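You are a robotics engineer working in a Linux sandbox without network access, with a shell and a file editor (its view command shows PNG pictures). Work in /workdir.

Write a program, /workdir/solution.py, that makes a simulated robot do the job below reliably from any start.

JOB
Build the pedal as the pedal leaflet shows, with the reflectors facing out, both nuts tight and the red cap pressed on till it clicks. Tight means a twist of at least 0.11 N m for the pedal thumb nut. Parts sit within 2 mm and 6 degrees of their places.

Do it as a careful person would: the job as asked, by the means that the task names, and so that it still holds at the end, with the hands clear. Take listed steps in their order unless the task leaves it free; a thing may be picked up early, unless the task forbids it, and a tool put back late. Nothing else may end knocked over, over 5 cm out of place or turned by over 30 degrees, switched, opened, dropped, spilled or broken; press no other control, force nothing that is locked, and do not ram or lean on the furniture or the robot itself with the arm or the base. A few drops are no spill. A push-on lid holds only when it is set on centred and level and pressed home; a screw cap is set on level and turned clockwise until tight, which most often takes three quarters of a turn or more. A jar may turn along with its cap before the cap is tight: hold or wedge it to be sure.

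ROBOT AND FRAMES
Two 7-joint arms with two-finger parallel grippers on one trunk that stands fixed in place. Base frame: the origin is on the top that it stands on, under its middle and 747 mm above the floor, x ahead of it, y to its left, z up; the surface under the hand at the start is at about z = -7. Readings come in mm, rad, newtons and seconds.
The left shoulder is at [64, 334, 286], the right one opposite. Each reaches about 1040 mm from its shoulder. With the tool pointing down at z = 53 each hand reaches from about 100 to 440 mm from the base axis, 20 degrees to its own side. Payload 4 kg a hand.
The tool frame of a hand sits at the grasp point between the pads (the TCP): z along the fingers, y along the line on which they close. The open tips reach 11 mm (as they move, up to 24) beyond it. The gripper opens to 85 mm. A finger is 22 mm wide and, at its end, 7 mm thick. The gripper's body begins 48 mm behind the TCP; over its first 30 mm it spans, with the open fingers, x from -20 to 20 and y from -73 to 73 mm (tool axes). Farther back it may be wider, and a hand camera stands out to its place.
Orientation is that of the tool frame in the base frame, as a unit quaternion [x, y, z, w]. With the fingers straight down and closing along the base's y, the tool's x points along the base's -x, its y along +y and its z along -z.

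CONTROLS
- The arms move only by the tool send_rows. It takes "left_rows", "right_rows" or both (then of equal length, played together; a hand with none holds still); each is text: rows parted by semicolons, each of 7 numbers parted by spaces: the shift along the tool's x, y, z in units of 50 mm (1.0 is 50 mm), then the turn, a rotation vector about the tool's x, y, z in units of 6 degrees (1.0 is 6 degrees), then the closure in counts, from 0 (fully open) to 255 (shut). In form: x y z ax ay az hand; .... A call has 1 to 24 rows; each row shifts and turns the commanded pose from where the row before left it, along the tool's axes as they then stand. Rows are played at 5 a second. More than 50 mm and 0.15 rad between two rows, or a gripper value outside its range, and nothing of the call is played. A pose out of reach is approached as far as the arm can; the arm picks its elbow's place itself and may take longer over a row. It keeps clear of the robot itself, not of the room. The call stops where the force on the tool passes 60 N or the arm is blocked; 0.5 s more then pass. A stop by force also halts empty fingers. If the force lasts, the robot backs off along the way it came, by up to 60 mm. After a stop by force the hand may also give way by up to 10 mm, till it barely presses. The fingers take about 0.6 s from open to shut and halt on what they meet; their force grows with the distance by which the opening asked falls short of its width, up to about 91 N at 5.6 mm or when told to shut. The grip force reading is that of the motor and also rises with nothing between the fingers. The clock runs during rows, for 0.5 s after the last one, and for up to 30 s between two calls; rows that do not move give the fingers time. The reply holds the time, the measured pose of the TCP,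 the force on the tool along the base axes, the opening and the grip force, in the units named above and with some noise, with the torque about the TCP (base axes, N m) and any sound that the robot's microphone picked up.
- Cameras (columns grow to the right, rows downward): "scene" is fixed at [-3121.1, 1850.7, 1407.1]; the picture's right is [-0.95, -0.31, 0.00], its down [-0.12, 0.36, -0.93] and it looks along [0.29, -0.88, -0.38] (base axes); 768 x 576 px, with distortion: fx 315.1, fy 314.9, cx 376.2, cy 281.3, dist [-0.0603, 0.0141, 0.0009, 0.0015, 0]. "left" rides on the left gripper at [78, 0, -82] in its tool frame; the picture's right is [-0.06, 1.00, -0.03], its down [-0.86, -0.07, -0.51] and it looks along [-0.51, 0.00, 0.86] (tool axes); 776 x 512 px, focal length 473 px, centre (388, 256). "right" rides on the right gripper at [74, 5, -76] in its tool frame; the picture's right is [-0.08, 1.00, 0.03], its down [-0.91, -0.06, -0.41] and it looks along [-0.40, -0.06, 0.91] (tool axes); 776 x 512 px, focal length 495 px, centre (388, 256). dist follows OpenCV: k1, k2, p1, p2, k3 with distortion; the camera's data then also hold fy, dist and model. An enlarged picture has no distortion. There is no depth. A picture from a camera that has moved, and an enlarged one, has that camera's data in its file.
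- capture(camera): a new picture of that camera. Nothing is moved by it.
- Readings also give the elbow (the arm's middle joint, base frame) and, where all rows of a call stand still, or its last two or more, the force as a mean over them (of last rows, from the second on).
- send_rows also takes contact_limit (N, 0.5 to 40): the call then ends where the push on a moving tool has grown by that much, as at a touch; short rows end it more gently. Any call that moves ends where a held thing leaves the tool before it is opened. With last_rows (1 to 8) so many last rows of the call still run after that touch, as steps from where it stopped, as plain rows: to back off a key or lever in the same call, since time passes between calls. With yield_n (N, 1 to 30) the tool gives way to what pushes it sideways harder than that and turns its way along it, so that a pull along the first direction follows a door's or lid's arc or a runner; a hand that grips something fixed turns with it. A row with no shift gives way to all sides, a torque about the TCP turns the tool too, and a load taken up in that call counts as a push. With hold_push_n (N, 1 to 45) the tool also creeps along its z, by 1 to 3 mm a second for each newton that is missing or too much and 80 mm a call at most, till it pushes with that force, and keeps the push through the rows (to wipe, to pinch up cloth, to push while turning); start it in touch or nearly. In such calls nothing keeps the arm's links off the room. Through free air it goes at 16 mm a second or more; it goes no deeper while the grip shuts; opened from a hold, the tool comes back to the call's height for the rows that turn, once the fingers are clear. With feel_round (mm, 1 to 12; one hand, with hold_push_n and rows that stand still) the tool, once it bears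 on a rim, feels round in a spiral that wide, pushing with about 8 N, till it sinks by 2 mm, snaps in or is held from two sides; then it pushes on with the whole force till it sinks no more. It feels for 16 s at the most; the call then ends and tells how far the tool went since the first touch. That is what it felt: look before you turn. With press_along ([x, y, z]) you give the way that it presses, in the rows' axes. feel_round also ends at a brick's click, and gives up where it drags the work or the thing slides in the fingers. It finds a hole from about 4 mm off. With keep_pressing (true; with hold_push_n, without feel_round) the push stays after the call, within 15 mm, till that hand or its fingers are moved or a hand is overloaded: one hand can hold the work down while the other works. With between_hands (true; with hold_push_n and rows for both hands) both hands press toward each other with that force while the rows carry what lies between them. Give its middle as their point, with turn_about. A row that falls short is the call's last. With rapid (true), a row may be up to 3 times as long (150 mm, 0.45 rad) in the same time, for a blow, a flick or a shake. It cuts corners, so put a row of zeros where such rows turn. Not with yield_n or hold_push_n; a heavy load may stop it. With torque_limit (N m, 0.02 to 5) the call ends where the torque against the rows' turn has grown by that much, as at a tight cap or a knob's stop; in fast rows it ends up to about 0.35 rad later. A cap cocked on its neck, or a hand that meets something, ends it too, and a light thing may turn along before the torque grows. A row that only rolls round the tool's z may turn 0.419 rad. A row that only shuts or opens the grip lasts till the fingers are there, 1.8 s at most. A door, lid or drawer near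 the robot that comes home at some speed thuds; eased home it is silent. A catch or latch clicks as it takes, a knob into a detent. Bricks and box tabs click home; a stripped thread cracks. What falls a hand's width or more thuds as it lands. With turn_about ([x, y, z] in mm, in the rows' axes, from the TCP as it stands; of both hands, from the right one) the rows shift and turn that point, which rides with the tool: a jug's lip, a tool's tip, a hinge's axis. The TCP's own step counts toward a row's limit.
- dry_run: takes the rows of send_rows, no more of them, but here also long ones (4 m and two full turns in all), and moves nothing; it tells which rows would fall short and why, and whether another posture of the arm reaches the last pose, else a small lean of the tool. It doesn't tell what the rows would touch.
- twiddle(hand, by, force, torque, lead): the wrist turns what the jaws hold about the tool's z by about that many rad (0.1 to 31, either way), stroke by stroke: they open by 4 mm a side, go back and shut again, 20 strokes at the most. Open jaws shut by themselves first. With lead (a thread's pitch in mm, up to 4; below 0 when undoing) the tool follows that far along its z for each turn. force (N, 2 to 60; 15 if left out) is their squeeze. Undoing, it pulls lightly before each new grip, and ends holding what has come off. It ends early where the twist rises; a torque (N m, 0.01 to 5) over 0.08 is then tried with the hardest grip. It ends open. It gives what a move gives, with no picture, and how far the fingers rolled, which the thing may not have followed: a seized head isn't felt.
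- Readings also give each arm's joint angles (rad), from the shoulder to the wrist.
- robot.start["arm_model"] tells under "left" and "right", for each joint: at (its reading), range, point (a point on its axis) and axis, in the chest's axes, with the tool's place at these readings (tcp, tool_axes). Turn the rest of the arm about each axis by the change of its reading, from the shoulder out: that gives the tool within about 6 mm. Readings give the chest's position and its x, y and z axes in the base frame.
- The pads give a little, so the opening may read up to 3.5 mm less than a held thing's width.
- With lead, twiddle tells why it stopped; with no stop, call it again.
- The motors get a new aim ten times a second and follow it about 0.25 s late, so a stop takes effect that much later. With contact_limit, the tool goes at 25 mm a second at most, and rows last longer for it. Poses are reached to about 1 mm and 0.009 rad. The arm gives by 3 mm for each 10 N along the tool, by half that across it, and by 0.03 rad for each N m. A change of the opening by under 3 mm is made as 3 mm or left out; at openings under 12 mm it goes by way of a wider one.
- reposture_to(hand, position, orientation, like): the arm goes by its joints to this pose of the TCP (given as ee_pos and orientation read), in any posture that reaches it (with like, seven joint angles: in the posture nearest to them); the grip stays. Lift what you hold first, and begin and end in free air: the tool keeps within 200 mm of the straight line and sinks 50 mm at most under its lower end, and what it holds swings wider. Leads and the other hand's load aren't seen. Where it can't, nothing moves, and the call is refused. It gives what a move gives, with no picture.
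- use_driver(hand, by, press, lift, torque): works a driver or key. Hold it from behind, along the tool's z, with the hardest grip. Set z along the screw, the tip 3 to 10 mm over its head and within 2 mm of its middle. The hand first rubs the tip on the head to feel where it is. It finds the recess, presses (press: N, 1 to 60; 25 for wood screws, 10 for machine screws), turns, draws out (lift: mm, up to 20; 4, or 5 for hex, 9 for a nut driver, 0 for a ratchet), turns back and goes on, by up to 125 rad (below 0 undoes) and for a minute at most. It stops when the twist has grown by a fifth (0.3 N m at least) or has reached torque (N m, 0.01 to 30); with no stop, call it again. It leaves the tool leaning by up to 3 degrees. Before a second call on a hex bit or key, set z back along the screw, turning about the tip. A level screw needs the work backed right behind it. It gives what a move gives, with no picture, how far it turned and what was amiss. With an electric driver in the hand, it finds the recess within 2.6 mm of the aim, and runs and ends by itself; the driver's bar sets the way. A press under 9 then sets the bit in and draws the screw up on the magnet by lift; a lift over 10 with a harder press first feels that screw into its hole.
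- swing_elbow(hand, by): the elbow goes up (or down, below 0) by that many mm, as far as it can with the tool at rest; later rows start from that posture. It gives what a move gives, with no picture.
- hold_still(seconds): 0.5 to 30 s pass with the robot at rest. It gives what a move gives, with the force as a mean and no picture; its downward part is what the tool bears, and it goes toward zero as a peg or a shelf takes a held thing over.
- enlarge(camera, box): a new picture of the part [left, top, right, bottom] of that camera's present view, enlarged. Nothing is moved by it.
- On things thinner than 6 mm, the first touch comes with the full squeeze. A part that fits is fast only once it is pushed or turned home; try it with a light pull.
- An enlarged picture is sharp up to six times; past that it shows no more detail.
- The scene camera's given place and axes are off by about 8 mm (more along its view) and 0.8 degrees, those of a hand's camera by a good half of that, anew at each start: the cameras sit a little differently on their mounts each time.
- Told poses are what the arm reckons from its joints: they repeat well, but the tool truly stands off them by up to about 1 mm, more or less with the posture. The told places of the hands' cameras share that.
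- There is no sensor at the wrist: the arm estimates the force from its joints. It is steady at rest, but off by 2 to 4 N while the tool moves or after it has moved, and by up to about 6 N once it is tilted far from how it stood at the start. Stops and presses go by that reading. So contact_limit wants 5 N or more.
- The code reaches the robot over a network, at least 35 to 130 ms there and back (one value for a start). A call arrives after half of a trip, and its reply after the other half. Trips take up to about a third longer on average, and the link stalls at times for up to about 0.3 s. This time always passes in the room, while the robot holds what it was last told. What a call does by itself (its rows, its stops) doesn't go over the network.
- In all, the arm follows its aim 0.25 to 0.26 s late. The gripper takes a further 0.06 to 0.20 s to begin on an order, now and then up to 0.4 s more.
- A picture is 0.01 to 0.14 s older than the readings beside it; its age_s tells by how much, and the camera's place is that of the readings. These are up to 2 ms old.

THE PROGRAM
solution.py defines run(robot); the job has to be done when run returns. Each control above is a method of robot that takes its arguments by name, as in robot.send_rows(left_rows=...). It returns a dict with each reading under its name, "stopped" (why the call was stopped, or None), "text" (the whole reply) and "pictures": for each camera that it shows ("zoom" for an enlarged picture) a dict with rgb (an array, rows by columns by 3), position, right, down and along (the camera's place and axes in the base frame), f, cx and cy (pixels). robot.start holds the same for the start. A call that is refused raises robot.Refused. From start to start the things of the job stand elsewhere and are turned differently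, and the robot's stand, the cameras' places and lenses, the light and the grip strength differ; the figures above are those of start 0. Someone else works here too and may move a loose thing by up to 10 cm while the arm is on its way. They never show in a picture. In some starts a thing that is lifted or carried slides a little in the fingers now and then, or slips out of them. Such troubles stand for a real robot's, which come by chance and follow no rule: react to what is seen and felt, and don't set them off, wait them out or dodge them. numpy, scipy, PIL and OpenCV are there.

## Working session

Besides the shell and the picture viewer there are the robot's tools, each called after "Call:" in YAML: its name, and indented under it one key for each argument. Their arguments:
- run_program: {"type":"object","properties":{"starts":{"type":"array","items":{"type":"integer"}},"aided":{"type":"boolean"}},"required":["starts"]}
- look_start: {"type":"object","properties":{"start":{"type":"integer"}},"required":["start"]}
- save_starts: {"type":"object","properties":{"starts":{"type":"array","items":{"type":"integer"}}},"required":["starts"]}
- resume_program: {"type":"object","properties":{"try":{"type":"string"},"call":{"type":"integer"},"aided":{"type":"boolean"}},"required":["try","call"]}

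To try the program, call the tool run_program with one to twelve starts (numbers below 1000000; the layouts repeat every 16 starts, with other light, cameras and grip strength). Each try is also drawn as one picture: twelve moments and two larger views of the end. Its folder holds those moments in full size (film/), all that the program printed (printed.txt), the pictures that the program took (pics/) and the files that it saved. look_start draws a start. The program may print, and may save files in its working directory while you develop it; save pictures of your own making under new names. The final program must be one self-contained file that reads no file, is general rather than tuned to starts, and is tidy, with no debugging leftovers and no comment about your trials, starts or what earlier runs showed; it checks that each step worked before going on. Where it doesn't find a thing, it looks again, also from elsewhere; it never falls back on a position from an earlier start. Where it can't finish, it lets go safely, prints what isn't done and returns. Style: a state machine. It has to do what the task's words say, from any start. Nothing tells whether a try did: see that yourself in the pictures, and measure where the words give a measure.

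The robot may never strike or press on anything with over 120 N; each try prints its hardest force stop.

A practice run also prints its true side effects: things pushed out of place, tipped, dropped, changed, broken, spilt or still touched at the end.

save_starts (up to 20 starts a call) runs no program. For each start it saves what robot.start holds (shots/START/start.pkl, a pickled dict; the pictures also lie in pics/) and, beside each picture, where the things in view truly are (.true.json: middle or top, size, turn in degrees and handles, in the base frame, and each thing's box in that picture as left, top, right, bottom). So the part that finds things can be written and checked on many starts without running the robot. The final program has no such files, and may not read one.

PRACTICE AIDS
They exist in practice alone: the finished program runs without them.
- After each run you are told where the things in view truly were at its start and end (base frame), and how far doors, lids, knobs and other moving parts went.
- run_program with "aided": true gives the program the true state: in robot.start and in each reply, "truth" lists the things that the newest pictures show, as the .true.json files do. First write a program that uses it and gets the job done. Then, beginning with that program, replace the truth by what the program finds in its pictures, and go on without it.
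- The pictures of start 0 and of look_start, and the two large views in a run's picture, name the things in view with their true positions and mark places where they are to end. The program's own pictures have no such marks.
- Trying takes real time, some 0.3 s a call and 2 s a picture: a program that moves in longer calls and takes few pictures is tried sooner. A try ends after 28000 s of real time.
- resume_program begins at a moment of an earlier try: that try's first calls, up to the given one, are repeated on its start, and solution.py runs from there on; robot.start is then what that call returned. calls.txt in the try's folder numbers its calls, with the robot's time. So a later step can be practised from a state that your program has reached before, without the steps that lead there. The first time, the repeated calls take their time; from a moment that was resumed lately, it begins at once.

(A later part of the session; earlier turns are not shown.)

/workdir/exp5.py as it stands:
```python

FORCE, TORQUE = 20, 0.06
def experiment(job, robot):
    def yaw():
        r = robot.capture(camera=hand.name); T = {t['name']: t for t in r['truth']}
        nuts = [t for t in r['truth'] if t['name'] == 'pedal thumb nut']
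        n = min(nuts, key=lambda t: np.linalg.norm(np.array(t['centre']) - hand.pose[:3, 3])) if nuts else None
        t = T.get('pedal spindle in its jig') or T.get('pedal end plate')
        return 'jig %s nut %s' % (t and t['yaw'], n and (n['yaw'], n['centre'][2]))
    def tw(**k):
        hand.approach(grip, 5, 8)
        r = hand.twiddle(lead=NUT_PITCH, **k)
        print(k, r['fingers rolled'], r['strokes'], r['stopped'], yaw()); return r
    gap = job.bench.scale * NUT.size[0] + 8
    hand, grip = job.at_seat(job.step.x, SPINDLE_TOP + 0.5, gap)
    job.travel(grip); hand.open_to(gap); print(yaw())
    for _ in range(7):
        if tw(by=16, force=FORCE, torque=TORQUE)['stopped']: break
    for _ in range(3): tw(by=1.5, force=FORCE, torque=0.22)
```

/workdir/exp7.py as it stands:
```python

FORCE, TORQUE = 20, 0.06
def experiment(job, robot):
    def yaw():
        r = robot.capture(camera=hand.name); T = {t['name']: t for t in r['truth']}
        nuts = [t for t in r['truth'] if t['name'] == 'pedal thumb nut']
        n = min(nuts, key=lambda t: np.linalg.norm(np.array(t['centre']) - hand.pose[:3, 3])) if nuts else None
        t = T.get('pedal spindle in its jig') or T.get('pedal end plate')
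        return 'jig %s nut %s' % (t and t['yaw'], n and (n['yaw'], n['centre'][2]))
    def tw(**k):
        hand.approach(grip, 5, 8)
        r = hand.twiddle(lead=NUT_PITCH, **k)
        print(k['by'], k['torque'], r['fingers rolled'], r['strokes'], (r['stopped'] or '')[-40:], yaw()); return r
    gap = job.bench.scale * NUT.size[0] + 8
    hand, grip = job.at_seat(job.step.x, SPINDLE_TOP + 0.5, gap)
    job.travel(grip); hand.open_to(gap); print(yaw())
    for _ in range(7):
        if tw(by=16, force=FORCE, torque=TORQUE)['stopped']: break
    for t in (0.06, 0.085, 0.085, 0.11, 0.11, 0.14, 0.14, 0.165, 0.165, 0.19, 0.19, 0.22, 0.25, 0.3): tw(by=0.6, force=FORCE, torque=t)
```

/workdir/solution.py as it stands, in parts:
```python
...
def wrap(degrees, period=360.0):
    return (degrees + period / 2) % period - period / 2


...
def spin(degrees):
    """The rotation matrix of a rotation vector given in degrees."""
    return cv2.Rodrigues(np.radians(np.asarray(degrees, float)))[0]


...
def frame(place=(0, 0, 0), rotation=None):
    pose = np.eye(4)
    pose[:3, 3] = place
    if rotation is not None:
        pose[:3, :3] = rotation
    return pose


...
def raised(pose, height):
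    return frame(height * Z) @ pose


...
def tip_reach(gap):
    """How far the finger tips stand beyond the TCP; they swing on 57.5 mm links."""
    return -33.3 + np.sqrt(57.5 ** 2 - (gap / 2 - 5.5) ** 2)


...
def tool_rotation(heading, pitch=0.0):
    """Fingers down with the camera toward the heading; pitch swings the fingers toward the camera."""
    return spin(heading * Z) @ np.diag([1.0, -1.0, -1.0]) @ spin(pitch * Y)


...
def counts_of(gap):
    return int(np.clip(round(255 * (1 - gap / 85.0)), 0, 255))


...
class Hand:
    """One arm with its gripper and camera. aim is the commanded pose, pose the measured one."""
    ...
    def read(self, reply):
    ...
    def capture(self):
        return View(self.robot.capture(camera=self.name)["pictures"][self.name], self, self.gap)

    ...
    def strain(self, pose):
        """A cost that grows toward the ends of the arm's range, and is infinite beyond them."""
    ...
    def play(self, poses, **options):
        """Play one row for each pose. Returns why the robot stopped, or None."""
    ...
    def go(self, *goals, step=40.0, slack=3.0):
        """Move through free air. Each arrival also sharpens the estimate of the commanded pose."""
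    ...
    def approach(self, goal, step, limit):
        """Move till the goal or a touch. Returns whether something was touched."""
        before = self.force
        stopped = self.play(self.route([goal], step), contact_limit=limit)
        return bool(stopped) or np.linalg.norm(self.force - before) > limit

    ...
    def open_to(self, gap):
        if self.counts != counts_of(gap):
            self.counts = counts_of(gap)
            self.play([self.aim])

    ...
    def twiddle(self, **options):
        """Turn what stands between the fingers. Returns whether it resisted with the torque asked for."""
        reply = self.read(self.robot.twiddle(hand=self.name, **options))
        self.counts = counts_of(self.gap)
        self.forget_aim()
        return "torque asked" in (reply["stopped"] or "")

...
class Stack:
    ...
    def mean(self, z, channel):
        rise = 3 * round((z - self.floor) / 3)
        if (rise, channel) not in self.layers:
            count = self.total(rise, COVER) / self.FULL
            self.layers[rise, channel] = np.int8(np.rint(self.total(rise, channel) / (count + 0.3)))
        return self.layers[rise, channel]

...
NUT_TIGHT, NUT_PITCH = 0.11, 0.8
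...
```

```bash
cd /workdir && cat > exp_meas.py <<'E'


def run(robot):
    truth = []
    for n in ("left", "right"):
        r = robot.capture(camera=n)
        robot.start["pictures"][n] = r["pictures"][n]
    hands = [Hand(robot, "right"), Hand(robot, "left")]
    nuts, along = TABLE[min(TABLE, key=lambda t: abs(t - robot.start["time_s"]))]
    nuts = [np.array(n, float) for n in nuts]
    hand = min(hands, key=lambda h: min(h.strain(frame(nuts[0] + 20 * Z, tool_rotation(along + k))) for k in (0, 180)))

    def look(i):
        t = robot.capture(camera=hand.name)["truth"]
        name = lambda x: x.get("name") or x.get("thing")
        turn = lambda x: [v for k, v in x.items() if "turn" in k][0]
        ns = [x for x in t if "thumb nut" in name(x)]
        for k in range(2):
            near = min(ns, key=lambda x: np.linalg.norm(np.array(x["middle"]) - nuts[k]))
            if np.linalg.norm(np.array(near["middle"]) - nuts[k]) < 25:
                nuts[k] = np.array(near["middle"], float)
        nut = min(ns, key=lambda x: np.linalg.norm(np.array(x["middle"]) - nuts[i]))
        plate = [x for x in t if "end plate" in name(x)][0]
        return turn(nut), turn(plate)

    for i in range(2):
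        def pose():
            return min([frame(nuts[i] + (tip_reach(26) - 2) * Z, tool_rotation(along + h)) for h in (0, 180)], key=hand.strain)
        hand.counts = counts_of(27)
        hand.go(raised(pose(), 180))
        hand.go(raised(pose(), 25))
        n0, p0 = look(i)
        for torque in (0.11, 0.15, 0.22, 0.3):
            hand.go(raised(pose(), 25))
            hand.approach(pose(), 4, 8)
            hand.twiddle(by=0.3, force=20, torque=torque, lead=NUT_PITCH)
            why = hand.reply["stopped"]
            hand.go(raised(hand.aim, 25))
            n, p = look(i)
            print(f"nut {i} torque {torque}: nut on rod {wrap(n - n0 - p + p0):.1f} jig {wrap(p - p0):.1f}  {str(why)[:110]}")
E
(cat src/*.py; echo 'TABLE = {1255: ([[227, 44, 117], [212, -10, 117]], 75), 1307: ([[216, -244, 120], [213, -191, 120]], 93)}'; cat exp_meas.py) > solution.py
```

```text
(no output)
```

Call:
resume_program:
  try: "058_start8010"
  call: 460
  aided: true

```text
start 8010: the program crashed; ended at 1262 s after 5 calls; force stops 0; side effects: none; picture: runs/061_start8010/film.png
truly, at the start (base frame, mm): pedal thumb nut middle [438.0, -80.0, -2.0], turned 160.0 degrees; pedal leaflet middle [572.0, -254.0, 114.0], turned -94.0 degrees; cassette leaflet middle [595.0, 245.0, 114.0], turned -90.0 degrees; pedal board middle [280.0, 17.0, 4.0], turned -90.0 degrees; pedal spindle in its jig middle [226.0, 17.0, 62.0], turned -90.0 degrees
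truly, at the end (base frame, mm): rubber tread block middle [228.0, 47.0, 75.0], turned 74.0 degrees; pedal reflector middle [231.0, 55.0, 74.0], turned 74.0 degrees; pedal end plate middle [220.0, 17.0, 109.0], turned 75.0 degrees; pedal thumb nut middle [227.0, 44.0, 117.0], turned -164.0 degrees; pedal thumb nut middle [212.0, -10.0, 117.0], turned 178.0 degrees; dust cap middle [220.0, 17.0, 118.0], turned 45.0 degrees; pedal spindle in its jig middle [220.0, 17.0, 62.0], turned -106.0 degrees; pedal board middle [281.0, 16.0, 4.0], turned -90.0 degrees; cassette leaflet middle [595.0, 245.0, 114.0], turned -90.0 degrees; cassette board middle [413.0, 16.0, -231.0], turned -90.0 degrees
Traceback (most recent call last):
  File "solution.py", line 2146, in run
    n0, p0 = look(i)
             ~~~~^^^
  File "solution.py", line 2133, in look
    near = min(ns, key=lambda x: np.linalg.norm(np.array(x["middle"]) - nuts[k]))
  File "solution.py", line 2133, in <lambda>
    near = min(ns, key=lambda x: np.linalg.norm(np.array(x["middle"]) - nuts[k]))
                                                         ~^^^^^^^^^^
KeyError: 'middle'
```

Call:
resume_program:
  try: "058_start8015"
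  call: 529
  aided: true

```text
start 8015: the program crashed; ended at 1315 s after 5 calls; force stops 0; side effects: none; picture: runs/062_start8015/film.png
truly, at the start (base frame, mm): rubber tread block middle [362.0, -40.0, 41.0], turned 91.0 degrees; pedal reflector middle [304.0, 30.0, 40.0], turned 96.0 degrees; pedal end plate middle [317.0, -437.0, 23.0], turned -65.0 degrees; pedal thumb nut middle [377.0, -426.0, 6.0], turned 156.0 degrees; pedal leaflet middle [532.0, -517.0, 136.0], turned -94.0 degrees; cassette leaflet middle [581.0, 4.0, 136.0], turned -91.0 degrees; pedal board middle [264.0, -221.0, 12.0], turned -91.0 degrees; pedal spindle in its jig middle [211.0, -220.0, 67.0], turned -91.0 degrees
truly, at the end (base frame, mm): pedal reflector middle [218.0, -256.0, 79.0], turned 94.0 degrees; rubber tread block middle [217.0, -247.0, 80.0], turned -86.0 degrees; pedal end plate middle [215.0, -217.0, 112.0], turned 93.0 degrees; pedal thumb nut middle [216.0, -244.0, 120.0], turned 131.0 degrees; pedal thumb nut middle [213.0, -191.0, 120.0], turned -178.0 degrees; dust cap middle [215.0, -218.0, 120.0], turned 126.0 degrees; pedal spindle in its jig middle [215.0, -218.0, 67.0], turned -87.0 degrees; pedal board middle [264.0, -221.0, 12.0], turned -91.0 degrees; pedal leaflet middle [532.0, -517.0, 136.0], turned -94.0 degrees; cassette board middle [397.0, -223.0, -222.0], turned -91.0 degrees; cassette leaflet middle [581.0, 4.0, 136.0], turned -91.0 degrees
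Traceback (most recent call last):
  File "solution.py", line 2146, in run
    n0, p0 = look(i)
             ~~~~^^^
  File "solution.py", line 2133, in look
    near = min(ns, key=lambda x: np.linalg.norm(np.array(x["middle"]) - nuts[k]))
  File "solution.py", line 2133, in <lambda>
    near = min(ns, key=lambda x: np.linalg.norm(np.array(x["middle"]) - nuts[k]))
                                                         ~^^^^^^^^^^
KeyError: 'middle'
```

```bash
cd /workdir && f=$(ls shots/*/pics/*.true.json | head -1); head -c 700 $f
```

```text
{"time_s": 0.0, "things": [{"name": "pedal barrel", "centre": [321.0, -398.0, 37.0], "size": [25.0, 24.0, 63.0], "yaw": -140.0, "tilt": 0, "foot_top_z": [5.0, 68.0]}, {"name": "rubber tread block", "centre": [228.0, 134.0, 37.0], "size": [26.0, 20.0, 63.0], "yaw": -39.0, "tilt": 0, "foot_top_z": [5.0, 68.0]}, {"name": "pedal end plate", "centre": [345.0, -324.0, 18.0], "size": [87.0, 24.0, 3.0], "yaw": -96.0, "tilt": 0, "foot_top_z": [17.0, 20.0]}, {"name": "pedal thumb nut", "centre": [390.0, -350.0, 12.0], "size": [19.0, 19.0, 14.0], "yaw": 82.0, "tilt": 0, "foot_top_z": [5.0, 19.0], "box": [19, 8, 50, 35]}, {"name": "pedal leaflet", "centre": [570.0, -291.0, 117.0], "size": [392.0, 180.0,
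```

```bash
cd /workdir && sed -i 's/x\["middle"\]/x["centre"]/g; s/turn = lambda x: .*/turn = lambda x: x["yaw"]/' exp_meas.py && (cat src/*.py; echo 'TABLE = {1255: ([[227, 44, 117], [212, -10, 117]], 75), 1307: ([[216, -244, 120], [213, -191, 120]], 93)}'; cat exp_meas.py) > solution.py && python3 -m py_compile solution.py && grep -n "yaw\|centre" exp_meas.py
```

```text
16:        turn = lambda x: x["yaw"]
19:            near = min(ns, key=lambda x: np.linalg.norm(np.array(x["centre"]) - nuts[k]))
22:        nut = min(ns, key=lambda x: np.linalg.norm(np.array(x["centre"]) - nuts[i]))
```

Call:
resume_program:
  try: "058_start8010"
  call: 460
  aided: true

```text
start 8010: the program crashed; ended at 1262 s after 5 calls; force stops 0; side effects: none; picture: runs/063_start8010/film.png
truly, at the start (base frame, mm): pedal thumb nut middle [438.0, -80.0, -2.0], turned 160.0 degrees; pedal leaflet middle [572.0, -254.0, 114.0], turned -94.0 degrees; cassette leaflet middle [595.0, 245.0, 114.0], turned -90.0 degrees; pedal board middle [280.0, 17.0, 4.0], turned -90.0 degrees; pedal spindle in its jig middle [226.0, 17.0, 62.0], turned -90.0 degrees
truly, at the end (base frame, mm): rubber tread block middle [228.0, 47.0, 75.0], turned 74.0 degrees; pedal reflector middle [231.0, 55.0, 74.0], turned 74.0 degrees; pedal end plate middle [220.0, 17.0, 109.0], turned 75.0 degrees; pedal thumb nut middle [227.0, 44.0, 117.0], turned -164.0 degrees; pedal thumb nut middle [212.0, -10.0, 117.0], turned 178.0 degrees; dust cap middle [220.0, 17.0, 118.0], turned 45.0 degrees; pedal spindle in its jig middle [220.0, 17.0, 62.0], turned -106.0 degrees; pedal board middle [281.0, 16.0, 4.0], turned -90.0 degrees; cassette leaflet middle [595.0, 245.0, 114.0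], turned -90.0 degrees; cassette board middle [413.0, 16.0, -231.0], turned -90.0 degrees
Traceback (most recent call last):
  File "solution.py", line 2146, in run
    n0, p0 = look(i)
             ~~~~^^^
  File "solution.py", line 2134, in look
    if np.linalg.norm(np.array(near["middle"]) - nuts[k]) < 25:
                               ~~~~^^^^^^^^^^
KeyError: 'middle'
```

Call:
resume_program:
  try: "058_start8015"
  call: 529
  aided: true

```text
start 8015: the program crashed; ended at 1315 s after 5 calls; force stops 0; side effects: none; picture: runs/064_start8015/film.png
truly, at the start (base frame, mm): rubber tread block middle [362.0, -40.0, 41.0], turned 91.0 degrees; pedal reflector middle [304.0, 30.0, 40.0], turned 96.0 degrees; pedal end plate middle [317.0, -437.0, 23.0], turned -65.0 degrees; pedal thumb nut middle [377.0, -426.0, 6.0], turned 156.0 degrees; pedal leaflet middle [532.0, -517.0, 136.0], turned -94.0 degrees; cassette leaflet middle [581.0, 4.0, 136.0], turned -91.0 degrees; pedal board middle [264.0, -221.0, 12.0], turned -91.0 degrees; pedal spindle in its jig middle [211.0, -220.0, 67.0], turned -91.0 degrees
truly, at the end (base frame, mm): pedal reflector middle [218.0, -256.0, 79.0], turned 94.0 degrees; rubber tread block middle [217.0, -247.0, 80.0], turned -86.0 degrees; pedal end plate middle [215.0, -217.0, 112.0], turned 93.0 degrees; pedal thumb nut middle [216.0, -244.0, 120.0], turned 131.0 degrees; pedal thumb nut middle [213.0, -191.0, 120.0], turned -178.0 degrees; dust cap middle [215.0, -218.0, 120.0], turned 126.0 degrees; pedal spindle in its jig middle [215.0, -218.0, 67.0], turned -87.0 degrees; pedal board middle [264.0, -221.0, 12.0], turned -91.0 degrees; pedal leaflet middle [532.0, -517.0,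 136.0], turned -94.0 degrees; cassette board middle [397.0, -223.0, -222.0], turned -91.0 degrees; cassette leaflet middle [581.0, 4.0, 136.0], turned -91.0 degrees
Traceback (most recent call last):
  File "solution.py", line 2146, in run
    n0, p0 = look(i)
             ~~~~^^^
  File "solution.py", line 2134, in look
    if np.linalg.norm(np.array(near["middle"]) - nuts[k]) < 25:
                               ~~~~^^^^^^^^^^
KeyError: 'middle'
```

```bash
cd /workdir && sed -i 's/"middle"/"centre"/g' exp_meas.py && (cat src/*.py; echo 'TABLE = {1255: ([[227, 44, 117], [212, -10, 117]], 75), 1307: ([[216, -244, 120], [213, -191, 120]], 93)}'; cat exp_meas.py) > solution.py && python3 -m py_compile solution.py
```

```text
(no output)
```

Call:
resume_program:
  try: "058_start8010"
  call: 460
  aided: true

```text
start 8010: the program ran to its end; ended at 1387 s after 48 calls; force stops 0; side effects: none; picture: runs/065_start8010/film.png
truly, at the start (base frame, mm): pedal thumb nut middle [438.0, -80.0, -2.0], turned 160.0 degrees; pedal leaflet middle [572.0, -254.0, 114.0], turned -94.0 degrees; cassette leaflet middle [595.0, 245.0, 114.0], turned -90.0 degrees; pedal board middle [280.0, 17.0, 4.0], turned -90.0 degrees; pedal spindle in its jig middle [226.0, 17.0, 62.0], turned -90.0 degrees
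truly, at the end (base frame, mm): rubber tread block middle [241.0, 51.0, 75.0], turned 75.0 degrees; pedal reflector middle [244.0, 60.0, 74.0], turned 75.0 degrees; pedal end plate middle [234.0, 21.0, 109.0], turned 76.0 degrees; pedal thumb nut middle [241.0, 48.0, 117.0], turned -156.0 degrees; pedal thumb nut middle [227.0, -6.0, 117.0], turned -177.0 degrees; dust cap middle [234.0, 21.0, 118.0], turned 37.0 degrees; pedal spindle in its jig middle [234.0, 21.0, 62.0], turned -105.0 degrees; pedal board middle [281.0, 16.0, 4.0], turned -90.0 degrees; pedal leaflet middle [572.0, -254.0, 114.0], turned -94.0 degrees; cassette board middle [413.0, 16.0, -231.0], turned -90.0 degrees
nut 0 torque 0.11: nut on rod 6.0 jig 3.0  the grip shut on nothing
nut 0 torque 0.15: nut on rod 6.0 jig 3.0  the jaws are shut, and hold nothing
nut 0 torque 0.22: nut on rod 6.0 jig 3.0  the jaws are shut, and hold nothing
nut 0 torque 0.3: nut on rod 6.0 jig 3.0  the jaws are shut, and hold nothing
nut 1 torque 0.11: nut on rod 5.0 jig -2.0  the twist at the wrist rose to the torque asked for
nut 1 torque 0.15: nut on rod 5.0 jig -2.0  the twist at the wrist rose to the torque asked for
nut 1 torque 0.22: nut on rod 4.0 jig -2.0  the twist at the wrist rose to the torque asked for
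nut 1 torque 0.3: nut on rod 2.0 jig -2.0  the twist at the wrist rose to the torque asked for
```

Call:
resume_program:
  try: "058_start8015"
  call: 529
  aided: true

```text
start 8015: the program ran to its end; ended at 1438 s after 48 calls; force stops 0; side effects: none; picture: runs/066_start8015/film.png
truly, at the start (base frame, mm): rubber tread block middle [362.0, -40.0, 41.0], turned 91.0 degrees; pedal reflector middle [304.0, 30.0, 40.0], turned 96.0 degrees; pedal end plate middle [317.0, -437.0, 23.0], turned -65.0 degrees; pedal thumb nut middle [377.0, -426.0, 6.0], turned 156.0 degrees; pedal leaflet middle [532.0, -517.0, 136.0], turned -94.0 degrees; cassette leaflet middle [581.0, 4.0, 136.0], turned -91.0 degrees; pedal board middle [264.0, -221.0, 12.0], turned -91.0 degrees; pedal spindle in its jig middle [211.0, -220.0, 67.0], turned -91.0 degrees
truly, at the end (base frame, mm): pedal barrel middle [224.0, -219.0, 80.0], turned -12.0 degrees; rubber tread block middle [233.0, -192.0, 80.0], turned 70.0 degrees; rubber tread block middle [215.0, -247.0, 80.0], turned -108.0 degrees; pedal end plate middle [224.0, -219.0, 112.0], turned 71.0 degrees; pedal thumb nut middle [215.0, -244.0, 120.0], turned 109.0 degrees; pedal thumb nut middle [232.0, -194.0, 120.0], turned 160.0 degrees; dust cap middle [224.0, -219.0, 120.0], turned 104.0 degrees; pedal spindle in its jig middle [224.0, -219.0, 67.0], turned -109.0 degrees; pedal board middle [264.0, -221.0, 12.0], turned -91.0 degrees; cassette leaflet middle [581.0, 4.0, 136.0], turned -91.0 degrees; cassette board middle [397.0, -223.0, -222.0], turned -91.0 degrees; pedal leaflet middle [532.0, -517.0, 136.0], turned -94.0 degrees
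nut 0 torque 0.11: nut on rod -2.0 jig 0.0  the twist at the wrist rose to the torque asked for
nut 0 torque 0.15: nut on rod -2.0 jig -4.0  the twist at the wrist rose to the torque asked for
nut 0 torque 0.22: nut on rod -2.0 jig -9.0  the twist at the wrist rose to the torque asked for
nut 0 torque 0.3: nut on rod 0.0 jig -22.0  the twist at the wrist rose to the torque asked for
nut 1 torque 0.11: nut on rod -1.0 jig 0.0  the twist at the wrist rose to the torque asked for
nut 1 torque 0.15: nut on rod 0.0 jig 0.0  the twist at the wrist rose to the torque asked for
nut 1 torque 0.22: nut on rod 0.0 jig 0.0  the twist at the wrist rose to the torque asked for
nut 1 torque 0.3: nut on rod 0.0 jig 0.0  the twist at the wrist rose to the torque asked for
```

```bash
cd /workdir && python3 - <<'E'
s=open('exp_meas.py').read()
head=s[:s.index("        for torque in (0.11")].replace("for i in range(2):\n        def pose","for i in (1,):\n        def pose")
tail='''        tz = lambda: round(float(hand.reply[hand.name + "_ft_torque"][2]), 2)
        out = []
        for k in range(12):
            hand.play([hand.aim @ frame(np.zeros(3), spin((3 if k < 6 else -3) * Z))]); out.append(tz())
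        print("free air", out)

        def tw(by, torque, force=20):
            hand.go(raised(pose(), 25))
            hand.approach(pose(), 4, 8)
            hand.twiddle(by=by, force=force, lead=NUT_PITCH * np.sign(by), **({"torque": torque} if torque else {}))
            why, text = hand.reply["stopped"], hand.reply["text"]
            hand.open_to(28)
            hand.go(raised(hand.aim, 25))
            n, p = look(i)
            rolled = [l for l in text.splitlines() if "roll" in l]
            print(f"by {by} torque {torque}: on rod {wrap(n - n0 - p + p0):.0f} jig {wrap(p - p0):.0f} {str(why)[:70]} {str(rolled)[:90]}")
            return why
        tw(-1.3, None)
        levels = [0.03, 0.05, 0.08, 0.11, 0.16, 0.22, 0.3]
        for k in range(26):
            if tw(0.12, levels[0]):
                levels.pop(0)
                if not levels:
                    break
'''
open('exp_curve.py','w').write(head+tail)
E
(cat src/*.py; echo 'TABLE = {1255: ([[227, 44, 117], [212, -10, 117]], 75), 1307: ([[216, -244, 120], [213, -191, 120]], 93)}'; cat exp_curve.py) > solution.py && python3 -m py_compile solution.py
```

```text
(no output)
```

Call:
resume_program:
  try: "058_start8010"
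  call: 460
  aided: true

```text
start 8010: the program ran to its end; ended at 1471 s after 90 calls; force stops 0; side effects: none; picture: runs/067_start8010/film.png
truly, at the start (base frame, mm): pedal thumb nut middle [438.0, -80.0, -2.0], turned 160.0 degrees; pedal leaflet middle [572.0, -254.0, 114.0], turned -94.0 degrees; cassette leaflet middle [595.0, 245.0, 114.0], turned -90.0 degrees; pedal board middle [280.0, 17.0, 4.0], turned -90.0 degrees; pedal spindle in its jig middle [226.0, 17.0, 62.0], turned -90.0 degrees
truly, at the end (base frame, mm): pedal barrel middle [210.0, 18.0, 75.0], turned -139.0 degrees; rubber tread block middle [206.0, -11.0, 75.0], turned -98.0 degrees; rubber tread block middle [215.0, 49.0, 75.0], turned 81.0 degrees; pedal end plate middle [211.0, 18.0, 109.0], turned 82.0 degrees; pedal thumb nut middle [214.0, 46.0, 117.0], turned -154.0 degrees; pedal thumb nut middle [206.0, -9.0, 117.0], turned -169.0 degrees; dust cap middle [210.0, 18.0, 118.0], turned 51.0 degrees; pedal spindle in its jig middle [210.0, 18.0, 62.0], turned -99.0 degrees; pedal board middle [281.0, 17.0, 4.0], turned -90.0 degrees; pedal leaflet middle [572.0, -254.0, 114.0], turned -94.0 degrees
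free air [0.02, 0.01, 0.03, -0.04, 0.07, 0.0, 0.01, -0.02, 0.07, 0.02, -0.05, -0.05]
by -1.3 torque None: on rod 65 jig 14 None ['fingers rolled: -1.292']
by 0.12 torque 0.03: on rod 58 jig 14 None ['fingers rolled: 0.122']
by 0.12 torque 0.03: on rod 51 jig 14 None ['fingers rolled: 0.122']
by 0.12 torque 0.03: on rod 47 jig 13 the twist at the wrist rose to the torque asked for ['fingers rolled: 0.0']
by 0.12 torque 0.05: on rod 46 jig 13 the twist at the wrist rose to the torque asked for ['fingers rolled: 0.0']
by 0.12 torque 0.08: on rod 38 jig 13 the twist at the wrist rose to the torque asked for ['fingers rolled: 0.0']
by 0.12 torque 0.11: on rod 32 jig 13 None ['fingers rolled: 0.122']
by 0.12 torque 0.11: on rod 30 jig 13 the twist at the wrist rose to the torque asked for ['fingers rolled: 0.0']
by 0.12 torque 0.16: on rod 28 jig 13 the twist at the wrist rose to the torque asked for ['fingers rolled: 0.0']
by 0.12 torque 0.22: on rod 25 jig 12 the twist at the wrist rose to the torque asked for ['fingers rolled: 0.0']
by 0.12 torque 0.3: on rod 18 jig 12 None ['fingers rolled: 0.122']
by 0.12 torque 0.3: on rod 8 jig 12 None ['fingers rolled: 0.122']
by 0.12 torque 0.3: on rod 6 jig 7 the twist at the wrist rose to the torque asked for ['fingers rolled: 0.0']
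```

Call:
resume_program:
  try: "058_start8015"
  call: 529
  aided: true

```text
start 8015: the program ran to its end; ended at 1483 s after 71 calls; force stops 0; side effects: none; picture: runs/068_start8015/film.png
truly, at the start (base frame, mm): rubber tread block middle [362.0, -40.0, 41.0], turned 91.0 degrees; pedal reflector middle [304.0, 30.0, 40.0], turned 96.0 degrees; pedal end plate middle [317.0, -437.0, 23.0], turned -65.0 degrees; pedal thumb nut middle [377.0, -426.0, 6.0], turned 156.0 degrees; pedal leaflet middle [532.0, -517.0, 136.0], turned -94.0 degrees; cassette leaflet middle [581.0, 4.0, 136.0], turned -91.0 degrees; pedal board middle [264.0, -221.0, 12.0], turned -91.0 degrees; pedal spindle in its jig middle [211.0, -220.0, 67.0], turned -91.0 degrees
truly, at the end (base frame, mm): pedal barrel middle [219.0, -209.0, 80.0], turned 23.0 degrees; rubber tread block middle [227.0, -237.0, 80.0], turned -73.0 degrees; pedal end plate middle [219.0, -209.0, 112.0], turned 106.0 degrees; pedal thumb nut middle [226.0, -235.0, 120.0], turned 145.0 degrees; pedal thumb nut middle [211.0, -184.0, 120.0], turned -159.0 degrees; dust cap middle [219.0, -209.0, 120.0], turned 138.0 degrees; pedal spindle in its jig middle [219.0, -209.0, 67.0], turned -74.0 degrees; pedal board middle [264.0, -221.0, 12.0], turned -91.0 degrees; cassette leaflet middle [581.0, 4.0, 136.0], turned -91.0 degrees; cassette board middle [397.0, -223.0, -222.0], turned -91.0 degrees
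free air [0.19, 0.07, 0.17, 0.16, 0.1, 0.0, 0.08, 0.17, 0.04, 0.14, 0.19, 0.11]
by -1.3 torque None: on rod 51 jig 13 None ['fingers rolled: -1.292']
by 0.12 torque 0.03: on rod 49 jig 13 the twist at the wrist rose to the torque asked for ['fingers rolled: 0.0']
by 0.12 torque 0.05: on rod 44 jig 13 the twist at the wrist rose to the torque asked for ['fingers rolled: 0.0']
by 0.12 torque 0.08: on rod 33 jig 13 None ['fingers rolled: 0.122']
by 0.12 torque 0.08: on rod 31 jig 13 the twist at the wrist rose to the torque asked for ['fingers rolled: 0.0']
by 0.12 torque 0.11: on rod 26 jig 13 the twist at the wrist rose to the torque asked for ['fingers rolled: 0.0']
by 0.12 torque 0.16: on rod 21 jig 13 the twist at the wrist rose to the torque asked for ['fingers rolled: 0.0']
by 0.12 torque 0.22: on rod 9 jig 13 the twist at the wrist rose to the torque asked for ['fingers rolled: 0.0']
by 0.12 torque 0.3: on rod 6 jig 13 the twist at the wrist rose to the torque asked for ['fingers rolled: 0.0']
```

```bash
cd /workdir && sed -n '412,416p' runs/058_start8010/calls.txt && sed -n '493,497p' runs/058_start8015/calls.txt && python3 - <<'E'
s=open('exp_meas.py').read()
head=s[:s.index("        for torque in (0.11")]
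tail='''        tz = lambda: float(hand.reply[hand.name + "_ft_torque"][2])
        hand.approach(raised(pose(), 3), 4, 8)
        hand.open_to(12)
        hand.play([hand.aim] * 3)
        print("nut", i, hand.name, "gap", hand.gap, "squeeze", hand.squeeze, "force", hand.force, "tz", tz())
        for way, groups in ((-1, 8), (1, 11)):
            out = []
            for g in range(groups):
                ts = []
                for k in range(10):
                    hand.play([hand.aim @ frame(np.zeros(3), spin(way * Z))]); ts.append(tz())
                n, p = look(i)
                out.append(f"{wrap(n - n0 - p + p0):.0f}/{wrap(p - p0):.0f}:{np.mean(ts):.2f}~{np.std(ts):.2f}")
            print("undo" if way < 0 else "do up", "  ".join(out))
        hand.open_to(28)
        hand.go(raised(hand.aim, 25))
'''
open('exp_curve2.py','w').write(head+tail)
E
(cat src/*.py; echo 'TABLE = {1183: ([[227, 44, 117], [212, -10, 117]], 75), 1252: ([[216, -244, 120], [213, -191, 120]], 93)}'; cat exp_curve2.py) > solution.py && python3 -m py_compile solution.py
```

```text
412 1181.0 s twiddle
413 1182.2 s send_rows
414 1182.3 s dry_run
415 1187.5 s send_rows
416 1187.6 s enlarge
493 1250.2 s twiddle
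494 1251.4 s send_rows
495 1251.5 s dry_run
496 1254.3 s send_rows
497 1254.4 s enlarge
```

Call:
resume_program:
  try: "058_start8010"
  call: 413
  aided: true

```text
start 8010: the program crashed; ended at 1186 s after 3 calls; force stops 0; side effects: none; picture: runs/069_start8010/film.png
truly, at the start (base frame, mm): pedal thumb nut middle [438.0, -80.0, -2.0], turned 160.0 degrees; pedal leaflet middle [572.0, -254.0, 114.0], turned -94.0 degrees; cassette leaflet middle [595.0, 245.0, 114.0], turned -90.0 degrees; pedal board middle [280.0, 17.0, 4.0], turned -90.0 degrees; pedal spindle in its jig middle [226.0, 17.0, 62.0], turned -90.0 degrees
truly, at the end (base frame, mm): pedal barrel middle [219.0, 18.0, 75.0], turned -146.0 degrees; rubber tread block middle [212.0, -11.0, 75.0], turned -105.0 degrees; rubber tread block middle [227.0, 47.0, 75.0], turned 74.0 degrees; pedal end plate middle [220.0, 17.0, 109.0], turned 75.0 degrees; pedal thumb nut middle [227.0, 44.0, 117.0], turned -164.0 degrees; pedal thumb nut middle [212.0, -9.0, 117.0], turned 178.0 degrees; dust cap middle [277.0, -147.0, 9.0], turned 91.0 degrees; pedal spindle in its jig middle [219.0, 18.0, 62.0], turned -106.0 degrees; pedal board middle [281.0, 17.0, 4.0], turned -90.0 degrees; cassette leaflet middle [595.0, 245.0, 114.0], turned -90.0 degrees; cassette board middle [413.0, 16.0, -231.0], turned -90.0 degrees
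Traceback (most recent call last):
  File "solution.py", line 2144, in run
    hand.go(raised(pose(), 180))
    ~~~~~~~^^^^^^^^^^^^^^^^^^^^^
  File "solution.py", line 813, in go
    raise Trouble(f"the {self.name} arm fell short of its aim")
<run_path>.Trouble: the right arm fell short of its aim
```

Call:
resume_program:
  try: "058_start8015"
  call: 494
  aided: true

```text
start 8015: the program crashed; ended at 1256 s after 3 calls; force stops 0; side effects: none; picture: runs/070_start8015/film.png
truly, at the start (base frame, mm): rubber tread block middle [362.0, -40.0, 41.0], turned 91.0 degrees; pedal reflector middle [304.0, 30.0, 40.0], turned 96.0 degrees; pedal end plate middle [317.0, -437.0, 23.0], turned -65.0 degrees; pedal thumb nut middle [377.0, -426.0, 6.0], turned 156.0 degrees; pedal leaflet middle [532.0, -517.0, 136.0], turned -94.0 degrees; cassette leaflet middle [581.0, 4.0, 136.0], turned -91.0 degrees; pedal board middle [264.0, -221.0, 12.0], turned -91.0 degrees; pedal spindle in its jig middle [211.0, -220.0, 67.0], turned -91.0 degrees
truly, at the end (base frame, mm): pedal barrel middle [214.0, -218.0, 80.0], turned 10.0 degrees; rubber tread block middle [213.0, -189.0, 80.0], turned 92.0 degrees; rubber tread block middle [217.0, -247.0, 80.0], turned -86.0 degrees; pedal reflector middle [213.0, -180.0, 79.0], turned 92.0 degrees; pedal end plate middle [215.0, -218.0, 112.0], turned 93.0 degrees; pedal thumb nut middle [216.0, -245.0, 120.0], turned 131.0 degrees; pedal thumb nut middle [213.0, -191.0, 120.0], turned -178.0 degrees; pedal spindle in its jig middle [214.0, -218.0, 67.0], turned -87.0 degrees; pedal board middle [264.0, -221.0, 12.0], turned -91.0 degrees; cassette leaflet middle [581.0, 4.0, 136.0],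 turned -91.0 degrees; cassette board middle [397.0, -223.0, -222.0], turned -91.0 degrees
Traceback (most recent call last):
  File "solution.py", line 2144, in run
    hand.go(raised(pose(), 180))
    ~~~~~~~^^^^^^^^^^^^^^^^^^^^^
  File "solution.py", line 813, in go
    raise Trouble(f"the {self.name} arm fell short of its aim")
<run_path>.Trouble: the left arm fell short of its aim
```

```bash
cd /workdir && sed -i 's/^    hand = min(hands, key=.*/    hand = min(hands, key=lambda h: np.linalg.norm(h.pose[:3, 3] - nuts[0]))/; s/raised(pose(), 180)/raised(pose(), 60)/' exp_curve2.py && (cat src/*.py; echo 'TABLE = {1183: ([[227, 44, 117], [212, -10, 117]], 75), 1252: ([[216, -244, 120], [213, -191, 120]], 93)}'; cat exp_curve2.py) > solution.py && python3 -m py_compile solution.py
```

```text
(no output)
```

Call:
resume_program:
  try: "058_start8010"
  call: 413
  aided: true

```text
start 8010: the program ran to its end; ended at 1499 s after 436 calls; force stops 0; side effects: none; picture: runs/071_start8010/film.png
truly, at the start (base frame, mm): pedal thumb nut middle [438.0, -80.0, -2.0], turned 160.0 degrees; pedal leaflet middle [572.0, -254.0, 114.0], turned -94.0 degrees; cassette leaflet middle [595.0, 245.0, 114.0], turned -90.0 degrees; pedal board middle [280.0, 17.0, 4.0], turned -90.0 degrees; pedal spindle in its jig middle [226.0, 17.0, 62.0], turned -90.0 degrees
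truly, at the end (base frame, mm): pedal barrel middle [209.0, 22.0, 75.0], turned 165.0 degrees; rubber tread block middle [182.0, 8.0, 75.0], turned -154.0 degrees; pedal reflector middle [174.0, 4.0, 74.0], turned 26.0 degrees; rubber tread block middle [236.0, 35.0, 75.0], turned 25.0 degrees; pedal end plate middle [208.0, 21.0, 109.0], turned 26.0 degrees; pedal thumb nut middle [183.0, 10.0, 117.0], turned 116.0 degrees; dust cap middle [277.0, -147.0, 9.0], turned 91.0 degrees; pedal spindle in its jig middle [208.0, 22.0, 62.0], turned -154.0 degrees; pedal board middle [281.0, 17.0, 4.0], turned -90.0 degrees
nut 0 left gap 18.4 squeeze 50.9 force [ 1.6 -0.2  0.3] tz 0.2
undo 3/0:-0.14~0.09  9/0:-0.38~0.08  17/1:-0.46~0.12  26/2:-0.28~0.16  35/3:-0.28~0.12  45/3:-0.17~0.11  56/3:-0.22~0.10  66/3:-0.11~0.13
do up 58/3:0.04~0.11  48/3:0.14~0.06  40/3:0.21~0.10  31/3:0.17~0.14  26/-1:0.33~0.09  22/-6:0.28~0.09  18/-12:0.24~0.08  14/-18:0.25~0.10  10/-24:0.30~0.06  7/-30:0.32~0.08  3/-36:0.27~0.09
nut 1 left gap 17.6 squeeze 44.2 force [1.  0.2 0.8] tz 0.03
undo 7/0:-0.25~0.09  17/0:-0.13~0.11  26/0:-0.13~0.16  37/0:-0.17~0.08  47/0:-0.05~0.08  57/0:-0.08~0.05  67/0:-0.10~0.05  77/0:-0.04~0.04
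do up 67/0:-0.07~0.04  57/0:-0.09~0.05  47/0:-0.07~0.03  37/0:0.00~0.08  28/0:0.01~0.13  18/0:0.22~0.08  9/0:0.29~0.13  1/-1:0.30~0.05  -5/-4:0.30~0.07  -11/-8:0.25~0.05  -15/-13:0.34~0.06
```

Call:
resume_program:
  try: "058_start8015"
  call: 494
  aided: true

```text
start 8015: the program ran to its end; ended at 1576 s after 436 calls; force stops 0; side effects: none; picture: runs/072_start8015/film.png
truly, at the start (base frame, mm): rubber tread block middle [362.0, -40.0, 41.0], turned 91.0 degrees; pedal reflector middle [304.0, 30.0, 40.0], turned 96.0 degrees; pedal end plate middle [317.0, -437.0, 23.0], turned -65.0 degrees; pedal thumb nut middle [377.0, -426.0, 6.0], turned 156.0 degrees; pedal leaflet middle [532.0, -517.0, 136.0], turned -94.0 degrees; cassette leaflet middle [581.0, 4.0, 136.0], turned -91.0 degrees; pedal board middle [264.0, -221.0, 12.0], turned -91.0 degrees; pedal spindle in its jig middle [211.0, -220.0, 67.0], turned -91.0 degrees
truly, at the end (base frame, mm): pedal barrel middle [214.0, -218.0, 80.0], turned 9.0 degrees; rubber tread block middle [213.0, -189.0, 80.0], turned 91.0 degrees; rubber tread block middle [215.0, -247.0, 80.0], turned -87.0 degrees; pedal reflector middle [212.0, -180.0, 79.0], turned 91.0 degrees; pedal end plate middle [214.0, -218.0, 112.0], turned 92.0 degrees; pedal thumb nut middle [215.0, -244.0, 120.0], turned 132.0 degrees; pedal thumb nut middle [213.0, -191.0, 120.0], turned 167.0 degrees; pedal spindle in its jig middle [214.0, -218.0, 67.0], turned -88.0 degrees; pedal board middle [264.0, -221.0, 12.0], turned -91.0 degrees; cassette leaflet middle [581.0, 4.0, 136.0], turned -91.0 degrees; cassette board middle [397.0, -223.0, -222.0], turned -91.0 degrees
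nut 0 right gap 17.9 squeeze 41.8 force [-2.2  1.3  2.7] tz 0.13
undo 10/0:0.04~0.08  20/0:0.01~0.04  30/0:0.07~0.06  39/0:-0.02~0.06  49/0:0.13~0.06  59/0:0.06~0.07  69/0:0.07~0.05  79/0:0.03~0.08
do up 69/0:0.10~0.06  59/0:0.06~0.07  49/0:0.02~0.08  39/0:0.05~0.09  29/0:0.04~0.07  19/0:0.07~0.07  9/0:-0.01~0.08  -1/0:0.04~0.05  -4/0:0.37~0.21  -4/0:0.44~0.05  -4/0:0.20~0.09
nut 1 right gap 17.9 squeeze 48.2 force [-1.7  0.5  3.2] tz -0.12
undo 9/0:-0.00~0.14  19/0:-0.01~0.07  29/0:-0.02~0.10  39/0:-0.02~0.04  49/0:-0.02~0.04  59/0:-0.02~0.07  69/0:0.05~0.06  79/0:0.01~0.05
do up 69/0:-0.02~0.03  59/0:-0.02~0.05  49/0:-0.05~0.06  39/0:0.10~0.06  29/0:0.13~0.07  19/0:0.02~0.12  10/0:0.14~0.09  1/0:0.07~0.10  -6/0:0.14~0.09  -11/-1:0.10~0.10  -15/-1:0.18~0.10
```

```bash
cd /workdir && grep -ln "twiddle" *.py && cat tw.py && python3 - <<'E'
s=open('exp_curve2.py').read()
head=s[:s.index("        tz = lambda")].replace("for i in range(2):\n        def pose","for i in (1, 0):\n        def pose")
tail='''        tz = lambda: float(hand.reply[hand.name + "_ft_torque"][2])
        total, last = 0, n0 - p0
        for stroke in range(7):
            hand.go(raised(pose(), 25) @ frame(np.zeros(3), spin(-30 * Z)))
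            hand.approach(raised(pose(), 4) @ frame(np.zeros(3), spin(-30 * Z)), 4, 8)
            base = []
            for k in range(8):
                hand.play([hand.aim @ frame(np.zeros(3), spin(0.5 * Z))]); base.append(tz())
            hand.open_to(5)
            out = []
            for g in range(4):
                ts, fs = [], []
                for k in range(10):
                    hand.play([hand.aim @ frame(np.zeros(3), spin(1.5 * Z))]); ts.append(tz()); fs.append(hand.force)
                    if hand.reply.get("heard"): print("heard", hand.reply["heard"])
                n, p = look(i)
                step = wrap(n - p - last); total += step; last = n - p
                out.append(f"{total:.0f}/{wrap(p - p0):.0f}:{np.mean(ts):.2f}~{np.std(ts):.2f} {np.round(np.mean(fs, 0)).astype(int).tolist()}")
            print("nut", i, f"free {np.mean(base):.2f} sq {hand.squeeze:.0f}", "  ".join(out))
            hand.open_to(28)
            hand.go(raised(hand.aim, 25))
            if abs(step) < 3:
                break
        along += wrap(p - p0)
'''
open('exp_curve3.py','w').write(head+tail)
E
(cat src/*.py; echo 'TABLE = {1183: ([[227, 44, 117], [212, -10, 117]], 75), 1252: ([[216, -244, 120], [213, -191, 120]], 93)}'; cat exp_curve3.py) > solution.py && python3 -m py_compile solution.py; python3 tw.py 055 | head -60
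```

```text
e25.py
e26.py
exp5.py
exp6.py
exp7.py
exp8.py
exp9.py
exp_curve.py
exp_meas.py
mv.py
solution.py
solution_042.py
solution_058.py
tw.py
import sys,re,glob
# tw.py PREFIX: the twiddles of each run, with the jig's yaw at each check
for d in sorted(glob.glob(f'runs/{sys.argv[1]}*')):
    out=[]
    for l in open(d+'/moves.txt'):
        if l.startswith('# TIGHTEN'): out.append('|')
        m=re.search(r"twiddle.*'by': ([\d.]+).*rolled: ([\d.-]+)",l)
        if m: out.append(('%.0f' if m[1]=='16' else '%.2f')%float(m[2])+('!' if 'torque asked' in l else '?' if 'stopped' in l else '')+('CRACK' if 'crack' in l else ''))
    y=[float(v) for v in re.findall(r'follow_jig.*?yaw(-?[\d.]+)',open(d+'/log.txt').read())]
    print(d[5:],' '.join(out).replace(' 0.',' .'),'| yaw %.0f..%.0f'%(y[0],y[-1]))
055_start7000 | 8 8 8 7! .30 .12! .02! | 10 9 8 4! .30 .30 .30 .30 .02! .30 .00! .00! | yaw -92..-92
055_start7001 | 16 14! .30 .30 .30 .30 .30 .30 .30 .30 1! .02! .04! | 16 16 2! .30 .30 .02! .04! | yaw -95..-95
055_start7002 | 16 16 2! .30 .04! .02! | 16 16 2! .30 .02! .00! | yaw -90..-90
055_start7003 | 10 9 9 8! .30 .30 .02! .00! | 16 16 4! .30 .02! .10! | yaw -92..-92
055_start7004 | 16 16 6! .30 .30 .30 .30 .02! .02! | 15 10 8 4! .30 .30 .30 .30 .30 .30 .02! .00! | yaw -92..-92
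055_start7005 | 16 16 1! .30 .04! .02! | 16 16 1! .30 .02! .04! | yaw -87..-87
055_start7006 | 16 16 1! .30 .30 .02! .10! | 16 16 1! .30 .02! .04! | yaw -94..-94
055_start7007 | 16 16 1! .02! .04! | yaw -91..-89
055_start7008 | 16 15! .30 .02! .02! | 11 9 9 4! .04! .30 .02! .10! | yaw -85..-85
055_start7010 | 16 15! .30 .02! .04! | 16 15! .30 .02! .02! | yaw -90..-90
055_start7012 | 8 8 8 8 4! .30 .10! .10! | 16 16 6! .30 .30 .02! .02! | yaw -93..-93
055_start7014 | 16 16 6! .30 .02! .02! | 16 16 6! .02! .02! | yaw -96..-96
```

Call:
resume_program:
  try: "058_start8015"
  call: 494
  aided: true

```text
start 8015: the program ran to its end; ended at 1536 s after 350 calls; force stops 0; side effects: none; picture: runs/073_start8015/film.png
truly, at the start (base frame, mm): rubber tread block middle [362.0, -40.0, 41.0], turned 91.0 degrees; pedal reflector middle [304.0, 30.0, 40.0], turned 96.0 degrees; pedal end plate middle [317.0, -437.0, 23.0], turned -65.0 degrees; pedal thumb nut middle [377.0, -426.0, 6.0], turned 156.0 degrees; pedal leaflet middle [532.0, -517.0, 136.0], turned -94.0 degrees; cassette leaflet middle [581.0, 4.0, 136.0], turned -91.0 degrees; pedal board middle [264.0, -221.0, 12.0], turned -91.0 degrees; pedal spindle in its jig middle [211.0, -220.0, 67.0], turned -91.0 degrees
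truly, at the end (base frame, mm): pedal barrel middle [169.0, -195.0, 80.0], turned -157.0 degrees; rubber tread block middle [176.0, -223.0, 80.0], turned -75.0 degrees; pedal reflector middle [179.0, -232.0, 79.0], turned -75.0 degrees; pedal end plate middle [169.0, -195.0, 112.0], turned -75.0 degrees; pedal thumb nut middle [161.0, -169.0, 120.0], turned -39.0 degrees; pedal thumb nut middle [176.0, -221.0, 120.0], turned -91.0 degrees; pedal spindle in its jig middle [169.0, -195.0, 67.0], turned 106.0 degrees; pedal board middle [264.0, -220.0, 12.0], turned -91.0 degrees
nut 1 free 0.13 sq 48 -9/0:0.24~0.17 [-1, -1, 0]  -21/-1:0.30~0.09 [1, -1, -1]  -30/-7:0.33~0.08 [0, -2, -2]  -35/-16:0.41~0.08 [0, -1, -1]
nut 1 free 0.15 sq 47 -37/-16:0.26~0.17 [1, 0, 1]  -45/-21:0.45~0.08 [1, -2, 0]  -55/-26:0.24~0.15 [0, -3, 1]  -62/-32:0.36~0.09 [-1, -4, 0]
nut 1 free 0.14 sq 48 -64/-34:0.30~0.12 [2, -2, 2]  -70/-41:0.44~0.09 [0, -3, 0]  -76/-49:0.34~0.07 [0, -3, -1]  -82/-57:0.35~0.07 [-2, -3, 2]
nut 1 free 0.09 sq 48 -83/-60:0.26~0.11 [-1, -2, 0]  -87/-69:0.44~0.08 [-3, -5, 3]  -92/-78:0.35~0.12 [-3, -4, 2]  -97/-87:0.34~0.09 [-3, -3, -1]
nut 1 free 0.21 sq 48 -99/-90:0.28~0.05 [2, -1, 0]  -100/-102:0.34~0.09 [-3, -5, -1]  -103/-114:0.34~0.08 [-2, -4, -1]  -105/-126:0.41~0.14 [-3, -3, -3]
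nut 0 free 0.08 sq 48 -5/0:0.35~0.16 [-3, 0, 1]  -5/-14:0.49~0.09 [-1, -1, 0]  -4/-28:0.45~0.13 [-1, 0, 1]  -4/-42:0.49~0.07 [-1, -1, 0]
```

```bash
cd /workdir && wc -l exp5.py exp6.py exp7.py exp8.py exp9.py && cat exp9.py | head -50; for s in 8004 8005 8006 8007 8008 8009 8011 8012 8013 8014; do echo -n "$s: "; grep twiddle runs/058_start$s/calls.txt | awk '{printf "%d:%.0f ", $1, $2-p; p=$2} END {print "t", p}'; done; grep -m3 -h "twiddle" runs/055_start7002/moves.txt | cut -c1-700
```

```text
  19 exp5.py
  25 exp6.py
  19 exp7.py
  26 exp8.py
  13 exp9.py
 102 total

def experiment(job, robot):
    tw0 = Hand.twiddle
    def yaw(hand):
        r = robot.capture(camera=hand.name); T = {t['name']: t for t in r['truth']}
        nuts = [t for t in r['truth'] if t['name'] == 'pedal thumb nut']
        n = min(nuts, key=lambda t: np.linalg.norm(np.array(t['centre']) - hand.pose[:3, 3])) if nuts else None
        t = T.get('pedal spindle in its jig') or T.get('pedal end plate')
        return 'jig %s %s nut %s' % (t and t['yaw'], t and t['centre'], n and (n['yaw'], n['centre'][2]))
    def tw(hand, **k):
        f = hand.force.copy(); r = tw0(hand, **k); print(k['by'], hand.reply['fingers rolled'], r, yaw(hand)); return r
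    Hand.twiddle = tw
    print(yaw(job.hand)); job.tighten()
8004: 274:556 276:67 278:66 280:66 282:53 284:15 286:6 288:12 290:12 370:230 373:70 376:38 378:9 380:7 382:6 384:6 386:6 388:12 390:12 t 1250.4
8005: 274:530 277:71 280:47 282:8 284:13 286:12 288:12 318:114 320:73 322:62 324:26 326:6 328:6 330:6 332:7 334:14 336:12 338:12 t 1031.6
8006: 322:628 324:66 326:35 328:9 330:13 332:12 355:88 357:68 359:34 361:15 363:13 t 981.7
8007: 276:520 279:67 282:58 284:7 286:6 288:12 290:12 313:94 316:68 319:59 321:7 323:12 325:12 t 933.9
8008: 321:608 323:66 325:66 327:58 329:15 331:6 333:13 335:13 358:85 360:67 362:66 364:56 366:6 368:6 370:6 372:14 374:20 376:12 t 1185.2
8009: 290:582 292:66 294:68 296:44 298:8 300:13 302:7 304:6 306:13 308:12 335:101 337:77 339:64 341:8 343:11 345:7 347:7 349:7 351:6 353:7 355:7 357:20 359:21 361:20 t 1181.3
8011: 309:609 312:69 315:33 317:8 319:6 321:7 323:13 325:12 352:106 355:68 358:34 360:14 362:13 t 991.7
8012: 402:814 404:70 406:38 408:9 410:13 412:13 414:14 416:7 418:12 420:13 422:12 424:13 426:13 428:13 430:12 432:12 459:109 462:67 465:35 467:8 469:13 471:13 t 1321.5
8013: 277:564 279:67 281:67 283:56 285:15 287:13 289:7 291:14 293:12 316:94 318:68 320:66 322:24 324:7 326:7 328:6 330:7 332:7 334:7 336:13 338:12 340:7 342:12 344:12 346:12 t 1173.1
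8014: 279:554 281:70 283:48 285:6 287:7 289:12 291:11 315:92 317:67 319:57 321:7 323:6 325:12 327:12 t 963.0
304 t620 twiddle l 1  {'by': 16, 'force': 20, 'torque': 0.060500000000000005, 'lead': 0.8} [224.9, -9.8, 142.3] F [0.5, -0.6, -1.1] g 28.4 0.1 q [ 0.28  0.89 -1.42  1.96  0.95  1.21  2.95] ['stops so far: 1, the hardest at 84 N', 'fingers rolled: 16.005', 'strokes: 6']
307 t689 twiddle l 1  {'by': 16, 'force': 20, 'torque': 0.060500000000000005, 'lead': 0.8} [224.7, -10.4, 140.6] F [1.0, -0.7, -1.4] g 28.8 0.1 q [ 0.29  0.86 -1.37  1.96  0.93  1.17  2.96] ['stops so far: 1, the hardest at 84 N', 'fingers rolled: 16.005', 'strokes: 6']
310 t711 twiddle l 1  {'by': 16, 'force': 20, 'torque': 0.060500000000000005, 'lead': 0.8} [224.3, -10.3, 143.2] F [0.9, -1.3, -1.8] g 27.7 0.0 q [ 0.53  0.53 -0.83  1.96  0.51  0.87  1.21] ['stops so far: 1, the hardest at 84 N', 'fingers rolled: 2.059', 'strokes: 3', 'stopped: the twist at the wrist rose to the torque asked for']
```

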